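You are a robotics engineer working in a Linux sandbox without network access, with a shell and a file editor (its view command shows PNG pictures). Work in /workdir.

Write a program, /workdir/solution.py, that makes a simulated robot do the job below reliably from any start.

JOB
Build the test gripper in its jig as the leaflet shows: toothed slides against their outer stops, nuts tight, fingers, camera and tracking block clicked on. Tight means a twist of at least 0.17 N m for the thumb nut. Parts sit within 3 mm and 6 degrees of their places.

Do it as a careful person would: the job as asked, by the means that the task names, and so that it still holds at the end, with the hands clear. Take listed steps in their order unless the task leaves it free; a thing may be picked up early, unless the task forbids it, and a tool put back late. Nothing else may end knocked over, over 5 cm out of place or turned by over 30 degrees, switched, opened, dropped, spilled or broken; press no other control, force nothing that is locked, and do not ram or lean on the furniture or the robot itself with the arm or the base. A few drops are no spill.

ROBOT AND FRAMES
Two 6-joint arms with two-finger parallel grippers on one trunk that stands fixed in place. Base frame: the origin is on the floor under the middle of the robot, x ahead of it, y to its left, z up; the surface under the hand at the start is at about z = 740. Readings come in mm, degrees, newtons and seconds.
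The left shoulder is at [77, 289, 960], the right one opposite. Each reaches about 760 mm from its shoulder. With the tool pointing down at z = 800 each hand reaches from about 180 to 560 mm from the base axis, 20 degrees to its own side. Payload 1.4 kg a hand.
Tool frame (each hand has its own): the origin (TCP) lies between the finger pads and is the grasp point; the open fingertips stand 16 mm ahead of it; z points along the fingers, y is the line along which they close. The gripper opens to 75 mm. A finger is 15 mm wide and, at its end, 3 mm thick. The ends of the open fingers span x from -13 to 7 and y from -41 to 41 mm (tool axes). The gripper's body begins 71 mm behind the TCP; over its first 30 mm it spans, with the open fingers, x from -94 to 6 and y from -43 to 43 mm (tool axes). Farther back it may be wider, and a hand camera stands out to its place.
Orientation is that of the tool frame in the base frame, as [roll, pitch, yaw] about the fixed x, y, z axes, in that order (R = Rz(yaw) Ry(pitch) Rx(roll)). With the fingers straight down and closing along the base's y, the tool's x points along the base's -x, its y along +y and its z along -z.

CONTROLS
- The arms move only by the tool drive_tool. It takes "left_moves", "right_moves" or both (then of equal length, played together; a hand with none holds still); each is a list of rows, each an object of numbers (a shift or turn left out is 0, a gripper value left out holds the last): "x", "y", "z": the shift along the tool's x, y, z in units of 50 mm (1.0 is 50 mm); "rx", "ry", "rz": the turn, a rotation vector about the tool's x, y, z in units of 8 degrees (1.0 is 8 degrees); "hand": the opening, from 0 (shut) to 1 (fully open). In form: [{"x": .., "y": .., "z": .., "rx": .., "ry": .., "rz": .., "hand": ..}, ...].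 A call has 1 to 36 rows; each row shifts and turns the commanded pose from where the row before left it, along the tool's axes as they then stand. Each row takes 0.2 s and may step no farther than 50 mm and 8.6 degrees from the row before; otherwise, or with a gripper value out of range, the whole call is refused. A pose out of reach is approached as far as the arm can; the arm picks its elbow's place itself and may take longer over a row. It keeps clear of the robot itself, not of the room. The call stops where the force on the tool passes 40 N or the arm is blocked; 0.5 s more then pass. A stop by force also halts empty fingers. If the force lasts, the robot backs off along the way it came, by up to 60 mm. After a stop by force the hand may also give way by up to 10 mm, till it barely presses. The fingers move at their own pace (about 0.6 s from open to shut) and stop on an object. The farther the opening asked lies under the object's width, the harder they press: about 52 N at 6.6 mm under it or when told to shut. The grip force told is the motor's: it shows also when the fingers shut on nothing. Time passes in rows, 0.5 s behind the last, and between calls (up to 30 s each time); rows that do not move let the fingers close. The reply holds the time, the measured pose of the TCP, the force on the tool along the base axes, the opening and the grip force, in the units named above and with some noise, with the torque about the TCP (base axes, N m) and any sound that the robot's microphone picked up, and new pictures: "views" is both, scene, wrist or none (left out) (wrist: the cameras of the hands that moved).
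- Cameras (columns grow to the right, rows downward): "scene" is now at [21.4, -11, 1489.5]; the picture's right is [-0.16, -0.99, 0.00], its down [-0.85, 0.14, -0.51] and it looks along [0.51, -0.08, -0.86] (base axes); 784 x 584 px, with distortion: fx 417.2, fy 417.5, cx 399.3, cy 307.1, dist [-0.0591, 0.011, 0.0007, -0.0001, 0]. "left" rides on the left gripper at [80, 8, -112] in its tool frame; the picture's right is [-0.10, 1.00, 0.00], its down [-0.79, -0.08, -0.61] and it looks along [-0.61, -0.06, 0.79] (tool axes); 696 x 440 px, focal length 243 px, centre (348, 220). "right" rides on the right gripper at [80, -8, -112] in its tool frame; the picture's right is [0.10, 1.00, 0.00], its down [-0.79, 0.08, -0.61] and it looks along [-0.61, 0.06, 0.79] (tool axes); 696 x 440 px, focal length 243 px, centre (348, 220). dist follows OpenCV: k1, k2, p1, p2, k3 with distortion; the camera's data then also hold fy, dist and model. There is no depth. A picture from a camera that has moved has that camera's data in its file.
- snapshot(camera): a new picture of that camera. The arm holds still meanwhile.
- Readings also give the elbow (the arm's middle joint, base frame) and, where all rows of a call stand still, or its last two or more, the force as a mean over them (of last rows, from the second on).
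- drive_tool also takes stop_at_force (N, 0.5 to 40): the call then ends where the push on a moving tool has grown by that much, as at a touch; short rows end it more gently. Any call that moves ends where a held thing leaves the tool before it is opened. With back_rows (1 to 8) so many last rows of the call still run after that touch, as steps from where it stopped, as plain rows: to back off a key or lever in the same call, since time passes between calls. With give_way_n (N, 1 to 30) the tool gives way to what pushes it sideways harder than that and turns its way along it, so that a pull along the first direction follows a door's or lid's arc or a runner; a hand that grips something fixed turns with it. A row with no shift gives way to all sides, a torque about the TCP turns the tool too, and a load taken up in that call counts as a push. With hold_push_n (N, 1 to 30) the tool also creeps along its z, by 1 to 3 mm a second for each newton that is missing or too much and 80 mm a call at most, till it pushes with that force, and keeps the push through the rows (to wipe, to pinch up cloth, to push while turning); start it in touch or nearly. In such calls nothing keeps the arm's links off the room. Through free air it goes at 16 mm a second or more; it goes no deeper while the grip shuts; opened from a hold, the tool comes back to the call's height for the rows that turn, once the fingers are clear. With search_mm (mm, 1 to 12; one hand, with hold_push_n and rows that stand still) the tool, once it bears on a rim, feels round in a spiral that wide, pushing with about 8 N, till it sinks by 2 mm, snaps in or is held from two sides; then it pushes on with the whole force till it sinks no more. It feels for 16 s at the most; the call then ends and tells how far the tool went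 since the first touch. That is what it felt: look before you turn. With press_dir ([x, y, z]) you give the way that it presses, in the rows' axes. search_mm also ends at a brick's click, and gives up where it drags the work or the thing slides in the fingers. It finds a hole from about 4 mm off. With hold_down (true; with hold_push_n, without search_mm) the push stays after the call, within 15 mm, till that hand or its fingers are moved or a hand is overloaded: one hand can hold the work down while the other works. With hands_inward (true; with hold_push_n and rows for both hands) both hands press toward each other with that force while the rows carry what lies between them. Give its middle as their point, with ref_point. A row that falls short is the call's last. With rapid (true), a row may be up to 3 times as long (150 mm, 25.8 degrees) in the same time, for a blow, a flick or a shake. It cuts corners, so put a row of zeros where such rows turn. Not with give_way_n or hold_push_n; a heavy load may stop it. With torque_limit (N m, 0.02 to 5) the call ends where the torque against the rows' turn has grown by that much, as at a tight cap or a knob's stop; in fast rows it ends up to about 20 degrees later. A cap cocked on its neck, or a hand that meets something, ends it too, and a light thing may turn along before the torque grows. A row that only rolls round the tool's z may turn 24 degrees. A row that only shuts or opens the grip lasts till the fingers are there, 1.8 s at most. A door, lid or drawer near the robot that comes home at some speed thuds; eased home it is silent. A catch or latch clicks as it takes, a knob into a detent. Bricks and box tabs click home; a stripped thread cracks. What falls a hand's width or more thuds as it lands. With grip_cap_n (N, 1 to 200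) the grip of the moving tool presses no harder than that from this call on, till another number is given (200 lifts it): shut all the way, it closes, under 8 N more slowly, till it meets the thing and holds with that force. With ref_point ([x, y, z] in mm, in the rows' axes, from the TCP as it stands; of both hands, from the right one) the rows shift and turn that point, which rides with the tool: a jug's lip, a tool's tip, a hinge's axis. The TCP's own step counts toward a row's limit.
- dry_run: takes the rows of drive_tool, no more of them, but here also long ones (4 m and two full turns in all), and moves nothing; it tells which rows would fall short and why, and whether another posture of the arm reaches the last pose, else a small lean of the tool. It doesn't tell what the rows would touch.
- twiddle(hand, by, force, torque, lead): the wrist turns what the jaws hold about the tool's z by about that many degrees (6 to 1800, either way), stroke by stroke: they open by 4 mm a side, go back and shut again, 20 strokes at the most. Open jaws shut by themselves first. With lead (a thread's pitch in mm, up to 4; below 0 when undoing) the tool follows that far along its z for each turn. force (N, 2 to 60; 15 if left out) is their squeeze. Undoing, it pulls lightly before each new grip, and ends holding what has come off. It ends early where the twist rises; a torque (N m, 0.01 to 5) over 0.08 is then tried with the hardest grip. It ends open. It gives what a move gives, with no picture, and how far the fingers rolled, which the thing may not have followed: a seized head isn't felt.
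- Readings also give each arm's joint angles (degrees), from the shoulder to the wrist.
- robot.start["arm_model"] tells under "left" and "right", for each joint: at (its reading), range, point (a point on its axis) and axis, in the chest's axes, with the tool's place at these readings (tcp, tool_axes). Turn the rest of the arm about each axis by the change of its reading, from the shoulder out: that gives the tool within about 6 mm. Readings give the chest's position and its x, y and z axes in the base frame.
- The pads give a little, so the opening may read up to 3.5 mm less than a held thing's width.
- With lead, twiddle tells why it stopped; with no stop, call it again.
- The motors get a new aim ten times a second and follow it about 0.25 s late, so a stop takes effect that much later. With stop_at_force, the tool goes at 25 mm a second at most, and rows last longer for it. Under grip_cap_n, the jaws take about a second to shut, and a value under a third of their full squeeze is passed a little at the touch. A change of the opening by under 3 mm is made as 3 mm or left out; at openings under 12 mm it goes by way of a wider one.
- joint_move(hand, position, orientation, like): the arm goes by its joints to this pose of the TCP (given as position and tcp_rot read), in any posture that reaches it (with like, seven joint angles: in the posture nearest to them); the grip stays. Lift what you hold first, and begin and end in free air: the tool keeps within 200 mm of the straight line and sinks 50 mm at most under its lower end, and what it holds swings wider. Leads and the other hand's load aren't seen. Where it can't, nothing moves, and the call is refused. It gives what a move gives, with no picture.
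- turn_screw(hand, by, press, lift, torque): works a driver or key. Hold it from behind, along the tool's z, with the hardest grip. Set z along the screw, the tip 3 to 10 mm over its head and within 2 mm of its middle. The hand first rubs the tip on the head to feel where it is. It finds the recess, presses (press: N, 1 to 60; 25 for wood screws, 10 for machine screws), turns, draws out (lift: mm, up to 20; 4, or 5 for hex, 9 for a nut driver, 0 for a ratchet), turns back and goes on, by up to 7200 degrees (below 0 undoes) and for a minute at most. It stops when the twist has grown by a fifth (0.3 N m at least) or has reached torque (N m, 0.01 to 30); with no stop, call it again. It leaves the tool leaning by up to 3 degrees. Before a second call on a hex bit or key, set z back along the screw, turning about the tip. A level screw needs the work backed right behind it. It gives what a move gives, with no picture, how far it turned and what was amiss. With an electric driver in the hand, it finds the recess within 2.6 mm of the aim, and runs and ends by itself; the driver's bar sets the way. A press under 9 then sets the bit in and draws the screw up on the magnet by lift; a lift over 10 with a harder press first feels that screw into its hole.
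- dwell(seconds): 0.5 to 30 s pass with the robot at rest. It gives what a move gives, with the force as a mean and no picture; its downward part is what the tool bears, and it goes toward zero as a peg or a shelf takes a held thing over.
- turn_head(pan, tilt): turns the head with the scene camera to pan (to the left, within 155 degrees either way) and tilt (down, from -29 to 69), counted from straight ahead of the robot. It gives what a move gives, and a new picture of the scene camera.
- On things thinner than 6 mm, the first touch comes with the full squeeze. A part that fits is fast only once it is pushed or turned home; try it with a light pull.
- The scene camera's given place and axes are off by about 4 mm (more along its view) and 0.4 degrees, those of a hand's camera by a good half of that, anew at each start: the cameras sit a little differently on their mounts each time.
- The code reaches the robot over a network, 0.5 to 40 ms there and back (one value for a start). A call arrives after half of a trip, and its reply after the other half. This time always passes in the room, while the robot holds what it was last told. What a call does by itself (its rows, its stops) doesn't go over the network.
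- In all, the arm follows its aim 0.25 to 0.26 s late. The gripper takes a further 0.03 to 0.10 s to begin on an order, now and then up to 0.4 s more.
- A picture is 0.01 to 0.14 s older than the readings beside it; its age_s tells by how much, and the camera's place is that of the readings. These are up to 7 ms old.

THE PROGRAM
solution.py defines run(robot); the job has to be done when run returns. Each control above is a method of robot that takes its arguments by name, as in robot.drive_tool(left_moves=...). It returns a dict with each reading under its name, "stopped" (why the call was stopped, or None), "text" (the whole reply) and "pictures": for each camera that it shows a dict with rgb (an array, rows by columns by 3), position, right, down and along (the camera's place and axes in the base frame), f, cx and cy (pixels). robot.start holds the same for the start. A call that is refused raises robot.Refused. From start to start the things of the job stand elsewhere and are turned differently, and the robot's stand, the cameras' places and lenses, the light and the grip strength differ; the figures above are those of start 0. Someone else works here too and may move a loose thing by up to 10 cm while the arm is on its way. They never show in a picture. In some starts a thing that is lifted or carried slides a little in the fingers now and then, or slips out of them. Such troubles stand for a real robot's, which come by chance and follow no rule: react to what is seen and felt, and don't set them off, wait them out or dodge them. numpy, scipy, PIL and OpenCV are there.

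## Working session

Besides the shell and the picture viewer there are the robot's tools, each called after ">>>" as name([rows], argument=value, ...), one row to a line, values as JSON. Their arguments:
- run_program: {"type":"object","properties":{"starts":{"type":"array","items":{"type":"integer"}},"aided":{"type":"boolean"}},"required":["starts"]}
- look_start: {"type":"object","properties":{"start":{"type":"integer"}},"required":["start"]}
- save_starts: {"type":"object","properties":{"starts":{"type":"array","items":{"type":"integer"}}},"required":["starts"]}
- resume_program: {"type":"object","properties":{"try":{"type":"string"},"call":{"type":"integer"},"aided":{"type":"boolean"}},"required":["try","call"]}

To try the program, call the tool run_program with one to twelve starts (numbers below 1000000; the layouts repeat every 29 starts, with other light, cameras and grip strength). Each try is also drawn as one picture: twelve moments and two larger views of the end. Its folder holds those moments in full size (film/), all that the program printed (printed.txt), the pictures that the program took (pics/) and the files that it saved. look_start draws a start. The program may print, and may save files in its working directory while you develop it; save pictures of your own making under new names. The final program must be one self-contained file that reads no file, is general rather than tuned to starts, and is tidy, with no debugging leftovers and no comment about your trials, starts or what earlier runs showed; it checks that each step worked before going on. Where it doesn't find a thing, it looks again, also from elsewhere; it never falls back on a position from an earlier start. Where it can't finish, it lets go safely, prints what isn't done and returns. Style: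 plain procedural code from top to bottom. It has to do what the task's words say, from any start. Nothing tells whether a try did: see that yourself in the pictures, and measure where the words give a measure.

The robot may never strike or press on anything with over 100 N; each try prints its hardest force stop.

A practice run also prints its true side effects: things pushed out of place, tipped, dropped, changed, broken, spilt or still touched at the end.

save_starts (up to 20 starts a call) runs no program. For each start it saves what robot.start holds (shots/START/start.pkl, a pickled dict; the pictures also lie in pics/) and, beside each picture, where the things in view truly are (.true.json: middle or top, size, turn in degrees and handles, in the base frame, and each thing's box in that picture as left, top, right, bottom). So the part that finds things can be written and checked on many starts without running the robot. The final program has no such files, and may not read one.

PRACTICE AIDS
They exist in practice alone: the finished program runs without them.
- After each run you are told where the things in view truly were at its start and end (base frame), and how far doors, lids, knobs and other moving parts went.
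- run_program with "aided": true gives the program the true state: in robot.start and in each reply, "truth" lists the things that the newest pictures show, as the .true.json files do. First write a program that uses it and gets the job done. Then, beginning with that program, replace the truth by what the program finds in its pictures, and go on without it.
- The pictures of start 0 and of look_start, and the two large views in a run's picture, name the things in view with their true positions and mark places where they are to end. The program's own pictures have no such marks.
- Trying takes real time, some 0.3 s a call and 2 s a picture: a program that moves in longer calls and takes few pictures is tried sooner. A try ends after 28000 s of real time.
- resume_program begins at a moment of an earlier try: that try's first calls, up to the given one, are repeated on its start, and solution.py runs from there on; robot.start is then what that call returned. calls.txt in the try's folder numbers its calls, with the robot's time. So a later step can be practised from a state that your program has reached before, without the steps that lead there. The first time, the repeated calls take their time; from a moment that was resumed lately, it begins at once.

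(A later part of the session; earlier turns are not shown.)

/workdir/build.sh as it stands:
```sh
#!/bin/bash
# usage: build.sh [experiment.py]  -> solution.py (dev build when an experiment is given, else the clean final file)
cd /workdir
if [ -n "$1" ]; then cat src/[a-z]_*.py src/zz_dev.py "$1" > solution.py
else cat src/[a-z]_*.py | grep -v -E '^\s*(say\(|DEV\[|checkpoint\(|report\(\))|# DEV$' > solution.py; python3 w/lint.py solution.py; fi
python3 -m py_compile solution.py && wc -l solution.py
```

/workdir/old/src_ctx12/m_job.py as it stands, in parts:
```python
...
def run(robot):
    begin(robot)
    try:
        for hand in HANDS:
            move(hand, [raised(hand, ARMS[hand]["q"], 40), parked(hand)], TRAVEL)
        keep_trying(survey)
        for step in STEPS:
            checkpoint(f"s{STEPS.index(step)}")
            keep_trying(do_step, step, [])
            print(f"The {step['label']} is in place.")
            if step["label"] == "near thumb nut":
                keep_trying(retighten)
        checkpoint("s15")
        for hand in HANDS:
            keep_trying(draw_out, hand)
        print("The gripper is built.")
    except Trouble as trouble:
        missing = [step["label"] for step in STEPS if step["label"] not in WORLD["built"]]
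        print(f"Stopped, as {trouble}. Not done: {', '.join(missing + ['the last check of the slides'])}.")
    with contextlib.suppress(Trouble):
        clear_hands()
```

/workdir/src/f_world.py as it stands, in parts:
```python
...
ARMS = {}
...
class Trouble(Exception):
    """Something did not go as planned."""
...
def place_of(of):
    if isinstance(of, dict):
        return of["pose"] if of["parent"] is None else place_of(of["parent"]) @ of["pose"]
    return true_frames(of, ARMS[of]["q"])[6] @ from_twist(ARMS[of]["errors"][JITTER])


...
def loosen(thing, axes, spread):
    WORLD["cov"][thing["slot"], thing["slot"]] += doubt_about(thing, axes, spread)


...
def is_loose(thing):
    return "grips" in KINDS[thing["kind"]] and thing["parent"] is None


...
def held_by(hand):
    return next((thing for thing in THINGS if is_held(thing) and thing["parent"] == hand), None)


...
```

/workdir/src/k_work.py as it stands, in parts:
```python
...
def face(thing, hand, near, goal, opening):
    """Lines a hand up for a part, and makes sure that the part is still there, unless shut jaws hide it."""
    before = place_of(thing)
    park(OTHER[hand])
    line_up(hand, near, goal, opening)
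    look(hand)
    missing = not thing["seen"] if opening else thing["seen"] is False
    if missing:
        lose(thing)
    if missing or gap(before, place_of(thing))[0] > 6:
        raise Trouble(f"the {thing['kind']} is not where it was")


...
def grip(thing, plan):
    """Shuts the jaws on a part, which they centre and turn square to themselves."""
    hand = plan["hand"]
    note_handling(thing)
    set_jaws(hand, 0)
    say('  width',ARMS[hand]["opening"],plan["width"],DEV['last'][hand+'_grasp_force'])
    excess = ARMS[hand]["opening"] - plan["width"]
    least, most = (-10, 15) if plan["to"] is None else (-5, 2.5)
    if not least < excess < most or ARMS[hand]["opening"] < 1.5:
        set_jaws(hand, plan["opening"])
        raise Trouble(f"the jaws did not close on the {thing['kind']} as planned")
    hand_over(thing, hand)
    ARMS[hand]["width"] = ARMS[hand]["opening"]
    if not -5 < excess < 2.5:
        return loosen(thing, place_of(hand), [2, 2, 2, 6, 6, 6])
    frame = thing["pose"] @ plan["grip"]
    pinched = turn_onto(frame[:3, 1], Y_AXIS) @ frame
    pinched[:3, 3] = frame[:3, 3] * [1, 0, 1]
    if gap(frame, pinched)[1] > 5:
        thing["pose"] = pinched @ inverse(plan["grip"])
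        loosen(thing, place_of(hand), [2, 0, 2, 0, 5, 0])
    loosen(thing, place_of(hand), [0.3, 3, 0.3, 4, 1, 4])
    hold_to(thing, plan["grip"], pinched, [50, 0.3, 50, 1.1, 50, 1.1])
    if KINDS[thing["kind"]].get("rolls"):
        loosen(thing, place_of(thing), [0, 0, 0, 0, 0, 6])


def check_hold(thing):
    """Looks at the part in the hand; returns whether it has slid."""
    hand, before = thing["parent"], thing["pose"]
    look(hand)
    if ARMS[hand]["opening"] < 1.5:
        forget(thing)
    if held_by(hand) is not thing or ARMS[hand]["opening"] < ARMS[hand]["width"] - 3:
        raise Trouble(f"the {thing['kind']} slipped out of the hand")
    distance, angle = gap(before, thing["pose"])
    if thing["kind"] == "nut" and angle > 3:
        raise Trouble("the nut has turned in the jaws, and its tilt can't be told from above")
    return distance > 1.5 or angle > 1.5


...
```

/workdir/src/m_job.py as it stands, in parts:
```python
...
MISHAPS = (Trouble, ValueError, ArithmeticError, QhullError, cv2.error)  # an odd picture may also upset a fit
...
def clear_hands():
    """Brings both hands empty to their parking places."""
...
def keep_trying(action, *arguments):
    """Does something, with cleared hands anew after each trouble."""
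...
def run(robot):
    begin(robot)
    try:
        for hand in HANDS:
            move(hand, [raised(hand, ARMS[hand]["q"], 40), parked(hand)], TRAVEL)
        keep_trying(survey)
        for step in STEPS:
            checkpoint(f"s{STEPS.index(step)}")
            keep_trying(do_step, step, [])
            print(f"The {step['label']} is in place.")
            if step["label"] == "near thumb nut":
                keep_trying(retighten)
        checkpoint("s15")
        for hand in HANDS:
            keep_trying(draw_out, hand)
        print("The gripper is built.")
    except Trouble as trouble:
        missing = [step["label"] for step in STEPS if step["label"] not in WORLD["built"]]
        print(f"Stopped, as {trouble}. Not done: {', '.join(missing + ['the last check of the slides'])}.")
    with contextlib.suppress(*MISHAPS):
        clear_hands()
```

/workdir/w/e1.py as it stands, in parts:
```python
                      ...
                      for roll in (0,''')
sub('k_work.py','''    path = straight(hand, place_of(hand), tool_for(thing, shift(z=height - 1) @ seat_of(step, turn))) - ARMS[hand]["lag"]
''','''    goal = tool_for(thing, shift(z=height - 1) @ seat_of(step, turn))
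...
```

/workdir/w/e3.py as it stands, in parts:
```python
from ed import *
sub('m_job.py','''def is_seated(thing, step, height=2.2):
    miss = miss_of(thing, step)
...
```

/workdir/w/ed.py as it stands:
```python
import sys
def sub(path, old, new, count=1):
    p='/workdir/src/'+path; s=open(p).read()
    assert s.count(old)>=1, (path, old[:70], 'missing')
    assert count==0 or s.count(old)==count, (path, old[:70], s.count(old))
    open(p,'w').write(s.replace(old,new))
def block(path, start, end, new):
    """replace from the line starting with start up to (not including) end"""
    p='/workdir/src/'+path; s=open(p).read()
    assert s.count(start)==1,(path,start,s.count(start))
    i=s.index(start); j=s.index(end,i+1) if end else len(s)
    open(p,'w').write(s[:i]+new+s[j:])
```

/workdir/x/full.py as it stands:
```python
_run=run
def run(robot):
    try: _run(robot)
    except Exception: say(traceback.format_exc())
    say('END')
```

```bash
cd /workdir/w && python3 - <<'E'
from ed import *
sub('k_work.py','''    ARMS[hand]["width"] = ARMS[hand]["opening"]
    if not -5''','''    ARMS[hand]["width"] = min(ARMS[hand]["opening"], plan["width"])
    if not -5''')
sub('k_work.py','''    if held_by(hand) is not thing or ARMS[hand]["opening"] < ARMS[hand]["width"] - 3:
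        raise Trouble(f"the {thing['kind']} slipped out of the hand")
''','''    if held_by(hand) is not thing:
        raise Trouble(f"the {thing['kind']} slipped out of the hand")
    if ARMS[hand]["opening"] < ARMS[hand]["width"] - 4:
        ARMS[hand]["width"] = ARMS[hand]["opening"]
        loosen(thing, place_of(hand), [2, 2, 2, 6, 6, 6])
        raise Trouble(f"the jaws have slid to a narrower place on the {thing['kind']}")
''')
sub('m_job.py','''    with contextlib.suppress(*MISHAPS):
        clear_hands()
''','''    with contextlib.suppress(Trouble):
        keep_trying(lambda attempt: clear_hands())
''')
E
cd /workdir; sed -n '/^def check_hold/,/^def is_on_work/p' src/k_work.py; tail -5 src/m_job.py; tail -62 runs/074_start580024/calls.txt | awk '{printf "%s:%s ", $1, substr($4,1,1)} END {print ""}'
python3 - <<'E'
import cv2,glob,numpy as np,os
fs=sorted(glob.glob('/workdir/runs/074_start580024/pics/*.png'),key=lambda f:int(os.path.basename(f).split('_')[0]))
t=[]
for f in fs[-14:]:
    im=cv2.imread(f); im=im[110:330,238:458].copy(); cv2.putText(im,os.path.basename(f)[:-4],(3,14),0,0.5,(255,0,255),1); t.append(im)
cv2.imwrite('/workdir/w/a.png',np.vstack([np.hstack(t[:7]),np.hstack(t[7:])]))
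E
```

```text
def check_hold(thing):
    """Looks at the part in the hand; returns whether it has slid."""
    hand, before = thing["parent"], thing["pose"]
    look(hand)
    if ARMS[hand]["opening"] < 1.5:
        forget(thing)
    if held_by(hand) is not thing:
        raise Trouble(f"the {thing['kind']} slipped out of the hand")
    if ARMS[hand]["opening"] < ARMS[hand]["width"] - 4:
        ARMS[hand]["width"] = ARMS[hand]["opening"]
        loosen(thing, place_of(hand), [2, 2, 2, 6, 6, 6])
        raise Trouble(f"the jaws have slid to a narrower place on the {thing['kind']}")
    distance, angle = gap(before, thing["pose"])
    if thing["kind"] == "nut" and angle > 3:
        raise Trouble("the nut has turned in the jaws, and its tilt can't be told from above")
    return distance > 1.5 or angle > 1.5


def is_on_work(thing):
    except Trouble as trouble:
        missing = [step["label"] for step in STEPS if step["label"] not in WORLD["built"]]
        print(f"Stopped, as {trouble}. Not done: {', '.join(missing + ['the last check of the slides'])}.")
    with contextlib.suppress(Trouble):
        keep_trying(lambda attempt: clear_hands())
850:d 851:s 852:d 853:s 854:d 855:s 856:d 857:s 858:d 859:s 860:d 861:s 862:d 863:d 864:s 865:d 866:d 867:s 868:d 869:d 870:s 871:d 872:d 873:d 874:s 875:d 876:d 877:d 878:s 879:d 880:d 881:d 882:s 883:d 884:d 885:d 886:s 887:d 888:d 889:d 890:s 891:d 892:d 893:d 894:s 895:d 896:d 897:d 898:s 899:d 900:s 901:d 902:s 903:d 904:d 905:d 906:d 907:s 908:d 909:d 910:s 911:d 
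```

View /workdir/w/a.png

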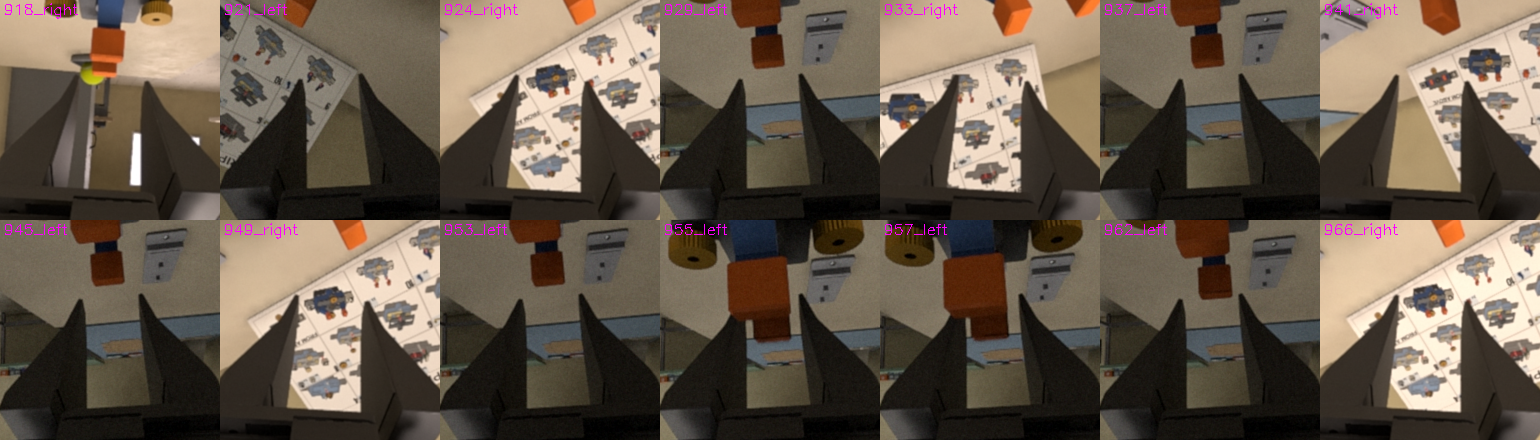

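```bash
cd /workdir/w && python3 - <<'E'
from ed import *
sub('k_work.py','''and makes sure that the part is still there, unless shut jaws hide it."""''','''and makes sure that it is still there, unless shut jaws or the work hide it."""''')
sub('k_work.py','''    missing = not thing["seen"] if opening else thing["seen"] is False''','''    missing = not thing["seen"] if opening and is_loose(thing) else thing["seen"] is False''')
E
cd /workdir; grep -n -A3 "^def is_loose" src/*.py; ./build.sh && ./build.sh x/full.py
```

```text
src/f_world.py:232:def is_loose(thing):
src/f_world.py-233-    return "grips" in KINDS[thing["kind"]] and thing["parent"] is None
src/f_world.py-234-
src/f_world.py-235-
unused top: []
unused in plan_slanted_grasp ['row']
unused in retighten ['attempt']
blank runs: []
2868 solution.py
2957 solution.py
```

>>> run_program(starts=[116016,986028,580024,290000,319001,348002,377003,406004,464005,493006,522007,551008])

```text
start 116016: the program ran to its end; ended at 1608 s after 860 calls; force stops 0; side effects: none; picture: runs/077_start116016/film.png
truly, at the start (base frame, mm): servo motor middle [377.0, 167.0, 766.0], turned -166.0 degrees; driver card middle [565.0, -314.0, 762.0], turned -90.0 degrees; guide deck middle [423.0, 61.0, 752.0], turned -54.0 degrees; brass pinion middle [375.0, 288.0, 749.0], turned 159.0 degrees; toothed slide middle [379.0, -272.0, 753.0], turned 130.0 degrees; toothed slide middle [452.0, -287.0, 753.0], turned -81.0 degrees; slotted cover middle [730.0, 87.0, 748.0], turned 63.0 degrees; rubber fingertip middle [632.0, -289.0, 749.0], turned 160.0 degrees; rubber fingertip middle [630.0, -379.0, 749.0], turned -101.0 degrees; thumb nut middle [298.0, -93.0, 748.0], turned -134.0 degrees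; gripper finger middle [546.0, -347.0, 753.0], turned -81.0 degrees; thumb nut middle [384.0, -152.0, 748.0], turned -82.0 degrees; gripper finger middle [505.0, -530.0, 748.0], turned 180.0 degrees; wrist camera middle [463.0, -466.0, 752.0], turned 128.0 degrees; tracking block middle [603.0, 139.0, 752.0], turned 113.0 degrees; tennis ball middle [506.0, 328.0, 777.0], turned -101.0 degrees
truly, at the end (base frame, mm): guide deck middle [494.0, -121.0, 786.0], turned -90.0 degrees; brass pinion middle [495.0, -120.0, 800.0], turned 90.0 degrees; toothed slide middle [502.0, -104.0, 804.0], turned 90.0 degrees; slotted cover middle [494.0, -121.0, 807.0], turned 90.0 degrees; rubber fingertip middle [494.0, -150.0, 853.0], turned -91.0 degrees; rubber fingertip middle [494.0, -91.0, 853.0], turned -91.0 degrees; thumb nut middle [457.0, -120.0, 812.0], turned 2.0 degrees; gripper finger middle [494.0, -157.0, 832.0], turned -91.0 degrees; thumb nut middle [533.0, -121.0, 812.0], turned -137.0 degrees; gripper finger middle [494.0, -84.0, 832.0], turned 89.0 degrees; wrist camera middle [494.0, -191.0, 789.0], turned -91.0 degrees; tracking block middle [495.0, -51.0, 786.0], turned -90.0 degrees; tennis ball middle [506.0, 328.0, 777.0], turned -101.0 degrees; small grey dish middle [506.0, 328.0, 750.0], turned -101.0 degrees

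start 986028: the program ran to its end; ended at 1708 s after 937 calls; force stops 0; side effects: none; picture: runs/077_start986028/film.png
truly, at the start (base frame, mm): servo motor middle [438.0, 299.0, 766.0], turned -167.0 degrees; driver card middle [565.0, -214.0, 762.0], turned -90.0 degrees; guide deck middle [456.0, 192.0, 752.0], turned -170.0 degrees; brass pinion middle [334.0, 55.0, 749.0], turned -19.0 degrees; toothed slide middle [486.0, -203.0, 753.0], turned 94.0 degrees; toothed slide middle [387.0, -197.0, 753.0], turned -157.0 degrees; slotted cover middle [635.0, 221.0, 748.0], turned 58.0 degrees; rubber fingertip middle [382.0, -127.0, 749.0], turned 65.0 degrees; rubber fingertip middle [606.0, 19.0, 749.0], turned 99.0 degrees; thumb nut middle [404.0, -18.0, 748.0], turned 17.0 degrees; gripper finger middle [643.0, -144.0, 748.0], turned 1.0 degrees; thumb nut middle [321.0, -174.0, 748.0], turned 119.0 degrees; gripper finger middle [543.0, -346.0, 753.0], turned -67.0 degrees; wrist camera middle [397.0, -341.0, 752.0], turned 72.0 degrees; tracking block middle [672.0, 13.0, 752.0], turned 15.0 degrees; tennis ball middle [438.0, 432.0, 777.0], turned -77.0 degrees
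truly, at the end (base frame, mm): guide deck middle [494.0, -20.0, 786.0], turned 90.0 degrees; brass pinion middle [495.0, -20.0, 800.0], turned -90.0 degrees; toothed slide middle [502.0, -4.0, 804.0], turned 90.0 degrees; toothed slide middle [486.0, -38.0, 804.0], turned -90.0 degrees; slotted cover middle [494.0, -20.0, 807.0], turned 90.0 degrees; rubber fingertip middle [494.0, 8.0, 853.0], turned 91.0 degrees; rubber fingertip middle [494.0, -49.0, 853.0], turned 90.0 degrees; thumb nut middle [533.0, -20.0, 812.0], turned -66.0 degrees; gripper finger middle [494.0, -57.0, 832.0], turned -90.0 degrees; thumb nut middle [457.0, -20.0, 812.0], turned 0.0 degrees; gripper finger middle [494.0, 15.0, 832.0], turned 90.0 degrees; wrist camera middle [495.0, -90.0, 789.0], turned -90.0 degrees; tracking block middle [495.0, 50.0, 786.0], turned -90.0 degrees; tennis ball middle [438.0, 432.0, 777.0], turned -77.0 degrees; small grey dish middle [438.0, 432.0, 750.0], turned -77.0 degrees

start 580024: the program ran to its end; ended at 1649 s after 905 calls; force stops 0; side effects: none; picture: runs/077_start580024/film.png
truly, at the start (base frame, mm): servo motor middle [326.0, 250.0, 766.0], turned 17.0 degrees; driver card middle [565.0, -164.0, 762.0], turned -90.0 degrees; guide deck middle [655.0, -30.0, 752.0], turned 29.0 degrees; brass pinion middle [481.0, 300.0, 749.0], turned 48.0 degrees; toothed slide middle [382.0, -171.0, 753.0], turned 41.0 degrees; toothed slide middle [423.0, -257.0, 753.0], turned -115.0 degrees; slotted cover middle [649.0, 242.0, 748.0], turned 162.0 degrees; rubber fingertip middle [517.0, -98.0, 749.0], turned 119.0 degrees; rubber fingertip middle [667.0, -144.0, 749.0], turned -141.0 degrees; thumb nut middle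 [404.0, 72.0, 748.0], turned -32.0 degrees; gripper finger middle [617.0, -202.0, 749.0], turned 56.0 degrees; thumb nut middle [291.0, 30.0, 748.0], turned -24.0 degrees; gripper finger middle [600.0, -247.0, 752.0], turned -52.0 degrees; wrist camera middle [456.0, -147.0, 752.0], turned 5.0 degrees; tracking block middle [433.0, 352.0, 752.0], turned -17.0 degrees; gripper housing middle [495.0, 30.0, 779.0], turned -90.0 degrees
truly, at the end (base frame, mm): guide deck middle [494.0, 29.0, 786.0], turned 90.0 degrees; brass pinion middle [495.0, 29.0, 800.0], turned 0.0 degrees; slotted cover middle [494.0, 29.0, 807.0], turned 90.0 degrees; rubber fingertip middle [495.0, 58.0, 853.0], turned 91.0 degrees; rubber fingertip middle [494.0, 0.0, 853.0], turned -90.0 degrees; thumb nut middle [533.0, 29.0, 812.0], turned 161.0 degrees; gripper finger middle [494.0, -7.0, 832.0], turned -90.0 degrees; thumb nut middle [457.0, 29.0, 812.0], turned -95.0 degrees; gripper finger middle [495.0, 65.0, 832.0], turned 91.0 degrees; wrist camera middle [495.0, -41.0, 789.0], turned -90.0 degrees; tracking block middle [495.0, 99.0, 786.0], turned -91.0 degrees; tennis ball middle [522.0, 473.0, 777.0], turned -66.0 degrees; small grey dish middle [522.0, 473.0, 750.0], turned -66.0 degrees

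start 290000: the program ran to its end; ended at 2055 s after 1061 calls; force stops 0; side effects: none; picture: runs/077_start290000/film.png
truly, at the start (base frame, mm): servo motor middle [341.0, -209.0, 766.0], turned 135.0 degrees; driver card middle [615.0, -264.0, 762.0], turned -90.0 degrees; guide deck middle [688.0, 214.0, 752.0], turned -138.0 degrees; brass pinion middle [502.0, 133.0, 749.0], turned -148.0 degrees; toothed slide middle [422.0, -191.0, 753.0], turned 32.0 degrees; toothed slide middle [359.0, -365.0, 753.0], turned -116.0 degrees; slotted cover middle [396.0, 163.0, 748.0], turned 18.0 degrees; rubber fingertip middle [346.0, -150.0, 749.0], turned -43.0 degrees; rubber fingertip middle [670.0, -91.0, 749.0], turned -125.0 degrees; thumb nut middle [460.0, -68.0, 748.0], turned -145.0 degrees; gripper finger middle [545.0, -303.0, 748.0], turned -102.0 degrees; thumb nut middle [387.0, -92.0, 748.0], turned 98.0 degrees; gripper finger middle [538.0, -441.0, 748.0], turned 98.0 degrees; wrist camera middle [475.0, -410.0, 752.0], turned 175.0 degrees; tracking block middle [491.0, 211.0, 752.0], turned 39.0 degrees; tennis ball middle [389.0, 310.0, 777.0], turned -92.0 degrees
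truly, at the end (base frame, mm): guide deck middle [523.0, -85.0, 796.0], turned -99.0 degrees; slotted cover middle [523.0, -85.0, 817.0], turned -99.0 degrees; rubber fingertip middle [528.0, -57.0, 863.0], turned 81.0 degrees; rubber fingertip middle [542.0, -107.0, 825.0], turned -39.0 degrees; thumb nut middle [561.0, -90.0, 822.0], turned 170.0 degrees; gripper finger middle [518.0, -119.0, 842.0], turned -99.0 degrees; thumb nut middle [486.0, -79.0, 822.0], turned 75.0 degrees; gripper finger middle [529.0, -50.0, 842.0], turned 82.0 degrees; wrist camera middle [513.0, -154.0, 799.0], turned -99.0 degrees; tracking block middle [534.0, -15.0, 796.0], turned -98.0 degrees; tennis ball middle [389.0, 310.0, 777.0], turned -92.0 degrees; small grey dish middle [389.0, 310.0, 750.0], turned -92.0 degrees

start 319001: the program ran to its end; ended at 1553 s after 839 calls; force stops 0; side effects: none; picture: runs/077_start319001/film.png
truly, at the start (base frame, mm): servo motor middle [469.0, 337.0, 766.0], turned 31.0 degrees; driver card middle [565.0, -164.0, 762.0], turned -90.0 degrees; guide deck middle [630.0, 304.0, 752.0], turned -179.0 degrees; brass pinion middle [438.0, 280.0, 749.0], turned -162.0 degrees; toothed slide middle [308.0, -115.0, 753.0], turned 87.0 degrees; toothed slide middle [389.0, -154.0, 753.0], turned -72.0 degrees; slotted cover middle [636.0, 80.0, 748.0], turned 60.0 degrees; rubber fingertip middle [327.0, -257.0, 749.0], turned 153.0 degrees; rubber fingertip middle [435.0, -248.0, 749.0], turned 61.0 degrees; thumb nut middle [325.0, 151.0, 748.0], turned 24.0 degrees; gripper finger middle [655.0, -189.0, 748.0], turned -105.0 degrees; thumb nut middle [297.0, -32.0, 748.0], turned 36.0 degrees; gripper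 finger middle [603.0, -277.0, 751.0], turned 89.0 degrees; wrist camera middle [495.0, -158.0, 752.0], turned 62.0 degrees; tracking block middle [439.0, 457.0, 752.0], turned -127.0 degrees; gripper housing middle [495.0, 30.0, 779.0], turned -90.0 degrees
truly, at the end (base frame, mm): guide deck middle [495.0, 30.0, 786.0], turned 90.0 degrees; brass pinion middle [495.0, 30.0, 800.0], turned 177.0 degrees; toothed slide middle [503.0, 47.0, 804.0], turned 89.0 degrees; toothed slide middle [486.0, 13.0, 804.0], turned -90.0 degrees; slotted cover middle [495.0, 30.0, 807.0], turned 90.0 degrees; rubber fingertip middle [494.0, 1.0, 853.0], turned -90.0 degrees; rubber fingertip middle [496.0, 59.0, 853.0], turned 90.0 degrees; thumb nut middle [533.0, 29.0, 812.0], turned 49.0 degrees; gripper finger middle [494.0, -6.0, 832.0], turned -91.0 degrees; thumb nut middle [457.0, 30.0, 812.0], turned -24.0 degrees; gripper finger middle [495.0, 66.0, 832.0], turned 90.0 degrees; wrist camera middle [495.0, -40.0, 789.0], turned -90.0 degrees; tracking block middle [496.0, 100.0, 786.0], turned -91.0 degrees; tennis ball middle [547.0, 480.0, 777.0], turned -121.0 degrees; small grey dish middle [547.0, 480.0, 750.0], turned -121.0 degrees

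start 348002: the program ran to its end; ended at 1791 s after 924 calls; force stops 0; side effects: none; picture: runs/077_start348002/film.png
truly, at the start (base frame, mm): servo motor middle [365.0, 228.0, 766.0], turned 83.0 degrees; driver card middle [615.0, -264.0, 762.0], turned -90.0 degrees; guide deck middle [408.0, 48.0, 752.0], turned 68.0 degrees; brass pinion middle [417.0, 338.0, 749.0], turned 13.0 degrees; toothed slide middle [496.0, -272.0, 753.0], turned 32.0 degrees; toothed slide middle [527.0, -416.0, 753.0], turned 123.0 degrees; slotted cover middle [619.0, 89.0, 748.0], turned 177.0 degrees; rubber fingertip middle [415.0, -243.0, 749.0], turned -100.0 degrees; rubber fingertip middle [424.0, -130.0, 749.0], turned -11.0 degrees; thumb nut middle [461.0, -173.0, 748.0], turned -161.0 degrees; gripper finger middle [599.0, -358.0, 753.0], turned 131.0 degrees; thumb nut middle [344.0, -147.0, 748.0], turned 63.0 degrees; gripper finger middle [639.0, -411.0, 751.0], turned -86.0 degrees; wrist camera middle [453.0, -332.0, 752.0], turned 14.0 degrees; tracking block middle [364.0, 171.0, 752.0], turned 165.0 degrees; tennis ball middle [535.0, 351.0, 777.0], turned -71.0 degrees
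truly, at the end (base frame, mm): guide deck middle [544.0, -71.0, 786.0], turned 90.0 degrees; brass pinion middle [545.0, -71.0, 800.0], turned 90.0 degrees; toothed slide middle [553.0, -54.0, 804.0], turned 90.0 degrees; slotted cover middle [544.0, -71.0, 807.0], turned 90.0 degrees; rubber fingertip middle [545.0, -100.0, 853.0], turned 89.0 degrees; rubber fingertip middle [545.0, -42.0, 853.0], turned -90.0 degrees; thumb nut middle [507.0, -71.0, 812.0], turned 161.0 degrees; gripper finger middle [545.0, -107.0, 832.0], turned -91.0 degrees; thumb nut middle [583.0, -70.0, 812.0], turned 31.0 degrees; gripper finger middle [545.0, -35.0, 832.0], turned 90.0 degrees; wrist camera middle [545.0, -141.0, 789.0], turned -90.0 degrees; tracking block middle [545.0, -1.0, 786.0], turned -89.0 degrees; tennis ball middle [535.0, 351.0, 777.0], turned -71.0 degrees; small grey dish middle [535.0, 351.0, 750.0], turned -71.0 degrees

start 377003: the program ran to its end; ended at 1709 s after 917 calls; force stops 0; side effects: none; picture: runs/077_start377003/film.png
truly, at the start (base frame, mm): servo motor middle [418.0, 111.0, 766.0], turned -140.0 degrees; driver card middle [565.0, -214.0, 762.0], turned -90.0 degrees; guide deck middle [627.0, 260.0, 752.0], turned -88.0 degrees; brass pinion middle [381.0, 397.0, 749.0], turned 154.0 degrees; toothed slide middle [344.0, -213.0, 753.0], turned -127.0 degrees; toothed slide middle [475.0, -385.0, 753.0], turned 127.0 degrees; slotted cover middle [657.0, 12.0, 748.0], turned -166.0 degrees; rubber fingertip middle [303.0, -356.0, 749.0], turned 104.0 degrees; rubber fingertip middle [504.0, -180.0, 749.0], turned 42.0 degrees; thumb nut middle [357.0, -26.0, 748.0], turned 100.0 degrees; gripper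 finger middle [630.0, -277.0, 748.0], turned -140.0 degrees; thumb nut middle [404.0, -127.0, 748.0], turned 81.0 degrees; gripper finger middle [631.0, -385.0, 748.0], turned -155.0 degrees; wrist camera middle [412.0, -317.0, 752.0], turned -179.0 degrees; tracking block middle [396.0, 51.0, 752.0], turned -112.0 degrees; gripper housing middle [495.0, -20.0, 779.0], turned -90.0 degrees
truly, at the end (base frame, mm): guide deck middle [494.0, -21.0, 786.0], turned -90.0 degrees; brass pinion middle [495.0, -21.0, 800.0], turned 90.0 degrees; toothed slide middle [503.0, -4.0, 804.0], turned 90.0 degrees; slotted cover middle [494.0, -21.0, 807.0], turned -90.0 degrees; rubber fingertip middle [494.0, -50.0, 853.0], turned -90.0 degrees; rubber fingertip middle [494.0, 9.0, 853.0], turned 89.0 degrees; thumb nut middle [457.0, -21.0, 812.0], turned 86.0 degrees; gripper finger middle [495.0, 15.0, 832.0], turned 89.0 degrees; thumb nut middle [533.0, -21.0, 812.0], turned 67.0 degrees; gripper finger middle [494.0, -57.0, 832.0], turned -90.0 degrees; wrist camera middle [495.0, -91.0, 789.0], turned -91.0 degrees; tracking block middle [495.0, 49.0, 786.0], turned -90.0 degrees; tennis ball middle [491.0, 393.0, 777.0], turned -86.0 degrees; small grey dish middle [491.0, 393.0, 750.0], turned -86.0 degrees

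start 406004: the program ran to its end; ended at 1482 s after 802 calls; force stops 0; side effects: none; picture: runs/077_start406004/film.png
truly, at the start (base frame, mm): servo motor middle [398.0, 325.0, 766.0], turned 130.0 degrees; driver card middle [565.0, -214.0, 762.0], turned -90.0 degrees; guide deck middle [390.0, 194.0, 752.0], turned 175.0 degrees; brass pinion middle [398.0, 17.0, 749.0], turned -144.0 degrees; toothed slide middle [317.0, -224.0, 753.0], turned -52.0 degrees; toothed slide middle [363.0, -319.0, 753.0], turned -130.0 degrees; slotted cover middle [585.0, 319.0, 748.0], turned -101.0 degrees; rubber fingertip middle [356.0, -60.0, 749.0], turned -71.0 degrees; rubber fingertip middle [487.0, -145.0, 749.0], turned 166.0 degrees; thumb nut middle [402.0, 84.0, 748.0], turned -171.0 degrees; gripper finger middle [650.0, -240.0, 748.0], turned -37.0 degrees; thumb nut middle [386.0, -109.0, 748.0], turned 133.0 degrees; gripper finger middle [645.0, -349.0, 748.0], turned -144.0 degrees; wrist camera middle [457.0, -285.0, 752.0], turned 100.0 degrees; tracking block middle [490.0, 186.0, 752.0], turned -5.0 degrees; tennis ball middle [441.0, 434.0, 777.0], turned -67.0 degrees
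truly, at the end (base frame, mm): guide deck middle [494.0, -20.0, 786.0], turned 90.0 degrees; brass pinion middle [495.0, -20.0, 800.0], turned 179.0 degrees; toothed slide middle [503.0, -3.0, 804.0], turned 90.0 degrees; slotted cover middle [495.0, -20.0, 807.0], turned -90.0 degrees; rubber fingertip middle [495.0, 9.0, 853.0], turned -90.0 degrees; rubber fingertip middle [494.0, -49.0, 853.0], turned 89.0 degrees; thumb nut middle [457.0, -20.0, 812.0], turned 126.0 degrees; gripper finger middle [495.0, 16.0, 832.0], turned 90.0 degrees; thumb nut middle [533.0, -20.0, 812.0], turned 81.0 degrees; gripper finger middle [494.0, -56.0, 832.0], turned -90.0 degrees; wrist camera middle [495.0, -90.0, 789.0], turned -90.0 degrees; tracking block middle [495.0, 50.0, 786.0], turned -91.0 degrees; tennis ball middle [441.0, 434.0, 777.0], turned -67.0 degrees; small grey dish middle [441.0, 434.0, 750.0], turned -67.0 degrees

start 464005: the program ran to its end; ended at 1763 s after 986 calls; force stops 0; side effects: none; picture: runs/077_start464005/film.png
truly, at the start (base frame, mm): servo motor middle [357.0, 282.0, 766.0], turned 46.0 degrees; driver card middle [615.0, -164.0, 762.0], turned -90.0 degrees; guide deck middle [397.0, 137.0, 752.0], turned -97.0 degrees; brass pinion middle [529.0, 306.0, 749.0], turned 125.0 degrees; toothed slide middle [465.0, -190.0, 753.0], turned -30.0 degrees; toothed slide middle [458.0, -353.0, 753.0], turned -41.0 degrees; slotted cover middle [698.0, 6.0, 748.0], turned 87.0 degrees; rubber fingertip middle [681.0, -160.0, 749.0], turned 62.0 degrees; rubber fingertip middle [441.0, -127.0, 749.0], turned 42.0 degrees; thumb nut middle [327.0, 43.0, 748.0], turned 162.0 degrees; gripper finger middle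 [600.0, -241.0, 753.0], turned 3.0 degrees; thumb nut middle [434.0, -5.0, 748.0], turned -15.0 degrees; gripper finger middle [660.0, -387.0, 748.0], turned 82.0 degrees; wrist camera middle [396.0, -272.0, 752.0], turned -157.0 degrees; tracking block middle [484.0, 163.0, 752.0], turned -60.0 degrees; gripper housing middle [545.0, 30.0, 779.0], turned -90.0 degrees
truly, at the end (base frame, mm): guide deck middle [544.0, 29.0, 786.0], turned -90.0 degrees; brass pinion middle [545.0, 29.0, 800.0], turned 90.0 degrees; toothed slide middle [553.0, 46.0, 804.0], turned 90.0 degrees; toothed slide middle [537.0, 12.0, 804.0], turned -90.0 degrees; slotted cover middle [544.0, 29.0, 807.0], turned 90.0 degrees; rubber fingertip middle [545.0, 0.0, 853.0], turned 89.0 degrees; rubber fingertip middle [545.0, 58.0, 853.0], turned 91.0 degrees; thumb nut middle [507.0, 29.0, 812.0], turned -142.0 degrees; gripper finger middle [545.0, -7.0, 832.0], turned -91.0 degrees; thumb nut middle [583.0, 29.0, 812.0], turned -12.0 degrees; gripper finger middle [545.0, 65.0, 832.0], turned 91.0 degrees; wrist camera middle [545.0, -41.0, 789.0], turned -90.0 degrees; tracking block middle [545.0, 99.0, 786.0], turned -90.0 degrees; tennis ball middle [485.0, 417.0, 777.0], turned -83.0 degrees; small grey dish middle [485.0, 417.0, 750.0], turned -83.0 degrees

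start 493006: the program ran to its end; ended at 1704 s after 904 calls; force stops 0; side effects: none; picture: runs/077_start493006/film.png
truly, at the start (base frame, mm): servo motor middle [397.0, 122.0, 766.0], turned 85.0 degrees; driver card middle [565.0, -114.0, 762.0], turned -90.0 degrees; guide deck middle [413.0, 247.0, 752.0], turned -102.0 degrees; brass pinion middle [306.0, 351.0, 749.0], turned -136.0 degrees; toothed slide middle [397.0, -82.0, 753.0], turned -166.0 degrees; toothed slide middle [338.0, -234.0, 753.0], turned -70.0 degrees; slotted cover middle [621.0, 284.0, 748.0], turned -112.0 degrees; rubber fingertip middle [405.0, -8.0, 749.0], turned 139.0 degrees; rubber fingertip middle [678.0, -4.0, 749.0], turned 52.0 degrees; thumb nut middle [325.0, 71.0, 748.0], turned -33.0 degrees; gripper finger middle [612.0, -47.0, 748.0], turned 29.0 degrees; thumb nut middle [360.0, 4.0, 748.0], turned -65.0 degrees; gripper finger middle [497.0, -307.0, 748.0], turned -31.0 degrees; wrist camera middle [315.0, -162.0, 752.0], turned 61.0 degrees; tracking block middle [589.0, 94.0, 752.0], turned -157.0 degrees; tennis ball middle [416.0, 400.0, 777.0], turned -63.0 degrees
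truly, at the end (base frame, mm): guide deck middle [495.0, 80.0, 786.0], turned -90.0 degrees; brass pinion middle [495.0, 80.0, 800.0], turned -90.0 degrees; toothed slide middle [503.0, 98.0, 804.0], turned 90.0 degrees; toothed slide middle [487.0, 63.0, 804.0], turned -90.0 degrees; slotted cover middle [495.0, 80.0, 807.0], turned -90.0 degrees; rubber fingertip middle [495.0, 109.0, 853.0], turned 90.0 degrees; rubber fingertip middle [495.0, 51.0, 853.0], turned -90.0 degrees; thumb nut middle [457.0, 80.0, 812.0], turned -130.0 degrees; gripper finger middle [495.0, 45.0, 832.0], turned -90.0 degrees; thumb nut middle [533.0, 80.0, 812.0], turned 176.0 degrees; gripper finger middle [495.0, 117.0, 832.0], turned 90.0 degrees; wrist camera middle [495.0, 10.0, 789.0], turned -90.0 degrees; tracking block middle [495.0, 150.0, 786.0], turned -91.0 degrees; tennis ball middle [416.0, 400.0, 777.0], turned -63.0 degrees; small grey dish middle [416.0, 400.0, 750.0], turned -63.0 degrees

start 522007: the program ran to its end; ended at 1600 s after 858 calls; force stops 0; side effects: none; picture: runs/077_start522007/film.png
truly, at the start (base frame, mm): servo motor middle [410.0, 266.0, 766.0], turned 144.0 degrees; driver card middle [565.0, -114.0, 762.0], turned -90.0 degrees; guide deck middle [614.0, 108.0, 752.0], turned -178.0 degrees; brass pinion middle [301.0, 342.0, 749.0], turned -109.0 degrees; toothed slide middle [316.0, -185.0, 753.0], turned 109.0 degrees; toothed slide middle [480.0, -221.0, 753.0], turned 143.0 degrees; slotted cover middle [566.0, 319.0, 748.0], turned 152.0 degrees; rubber fingertip middle [564.0, -302.0, 749.0], turned -49.0 degrees; rubber fingertip middle [398.0, 120.0, 749.0], turned -105.0 degrees; thumb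 nut middle [351.0, 216.0, 748.0], turned 121.0 degrees; gripper finger middle [584.0, -193.0, 753.0], turned -138.0 degrees; thumb nut middle [309.0, 21.0, 748.0], turned 144.0 degrees; gripper finger middle [443.0, -293.0, 748.0], turned -127.0 degrees; wrist camera middle [384.0, -175.0, 752.0], turned -144.0 degrees; tracking block middle [471.0, 278.0, 752.0], turned -2.0 degrees; tennis ball middle [452.0, 521.0, 777.0], turned -75.0 degrees
truly, at the end (base frame, mm): guide deck middle [495.0, 80.0, 786.0], turned 89.0 degrees; brass pinion middle [495.0, 80.0, 800.0], turned 1.0 degrees; toothed slide middle [503.0, 97.0, 804.0], turned 89.0 degrees; slotted cover middle [495.0, 80.0, 807.0], turned 89.0 degrees; rubber fingertip middle [494.0, 51.0, 853.0], turned -91.0 degrees; rubber fingertip middle [495.0, 109.0, 853.0], turned -90.0 degrees; thumb nut middle [533.0, 80.0, 812.0], turned -64.0 degrees; gripper finger middle [494.0, 44.0, 832.0], turned -91.0 degrees; thumb nut middle [457.0, 80.0, 812.0], turned 46.0 degrees; gripper finger middle [495.0, 116.0, 832.0], turned 90.0 degrees; wrist camera middle [494.0, 10.0, 789.0], turned -91.0 degrees; tracking block middle [496.0, 150.0, 786.0], turned -90.0 degrees; tennis ball middle [452.0, 521.0, 777.0], turned -75.0 degrees; small grey dish middle [452.0, 521.0, 750.0], turned -75.0 degrees

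start 551008: the program ran to its end; ended at 1789 s after 934 calls; force stops 0; side effects: none; picture: runs/077_start551008/film.png
truly, at the start (base frame, mm): servo motor middle [370.0, 240.0, 766.0], turned 81.0 degrees; driver card middle [615.0, -264.0, 762.0], turned -90.0 degrees; guide deck middle [531.0, 114.0, 752.0], turned -86.0 degrees; brass pinion middle [402.0, 157.0, 749.0], turned 71.0 degrees; toothed slide middle [431.0, -208.0, 753.0], turned -172.0 degrees; toothed slide middle [382.0, -346.0, 753.0], turned -107.0 degrees; slotted cover middle [730.0, 169.0, 748.0], turned -58.0 degrees; rubber fingertip middle [564.0, -218.0, 749.0], turned 97.0 degrees; rubber fingertip middle [435.0, -25.0, 749.0], turned 175.0 degrees; thumb nut middle [391.0, 99.0, 748.0], turned -108.0 degrees; gripper finger middle [607.0, -298.0, 753.0], turned 116.0 degrees; thumb nut middle [439.0, -72.0, 748.0], turned 70.0 degrees; gripper finger middle [566.0, -385.0, 748.0], turned 3.0 degrees; wrist camera middle [456.0, -360.0, 752.0], turned 77.0 degrees; tracking block middle [517.0, 215.0, 752.0], turned -19.0 degrees; gripper housing middle [545.0, -70.0, 779.0], turned -90.0 degrees
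truly, at the end (base frame, mm): guide deck middle [544.0, -70.0, 786.0], turned -90.0 degrees; brass pinion middle [545.0, -70.0, 800.0], turned -4.0 degrees; toothed slide middle [553.0, -54.0, 804.0], turned 89.0 degrees; slotted cover middle [545.0, -70.0, 807.0], turned -90.0 degrees; rubber fingertip middle [545.0, -98.0, 853.0], turned 88.0 degrees; rubber fingertip middle [545.0, -42.0, 853.0], turned 89.0 degrees; thumb nut middle [507.0, -70.0, 812.0], turned 178.0 degrees; gripper finger middle [545.0, -106.0, 832.0], turned -91.0 degrees; thumb nut middle [583.0, -71.0, 812.0], turned 46.0 degrees; gripper finger middle [545.0, -35.0, 832.0], turned 89.0 degrees; wrist camera middle [544.0, -140.0, 789.0], turned -91.0 degrees; tracking block middle [545.0, 0.0, 786.0], turned -91.0 degrees; tennis ball middle [506.0, 379.0, 777.0], turned -113.0 degrees; small grey dish middle [506.0, 379.0, 750.0], turned -113.0 degrees
```

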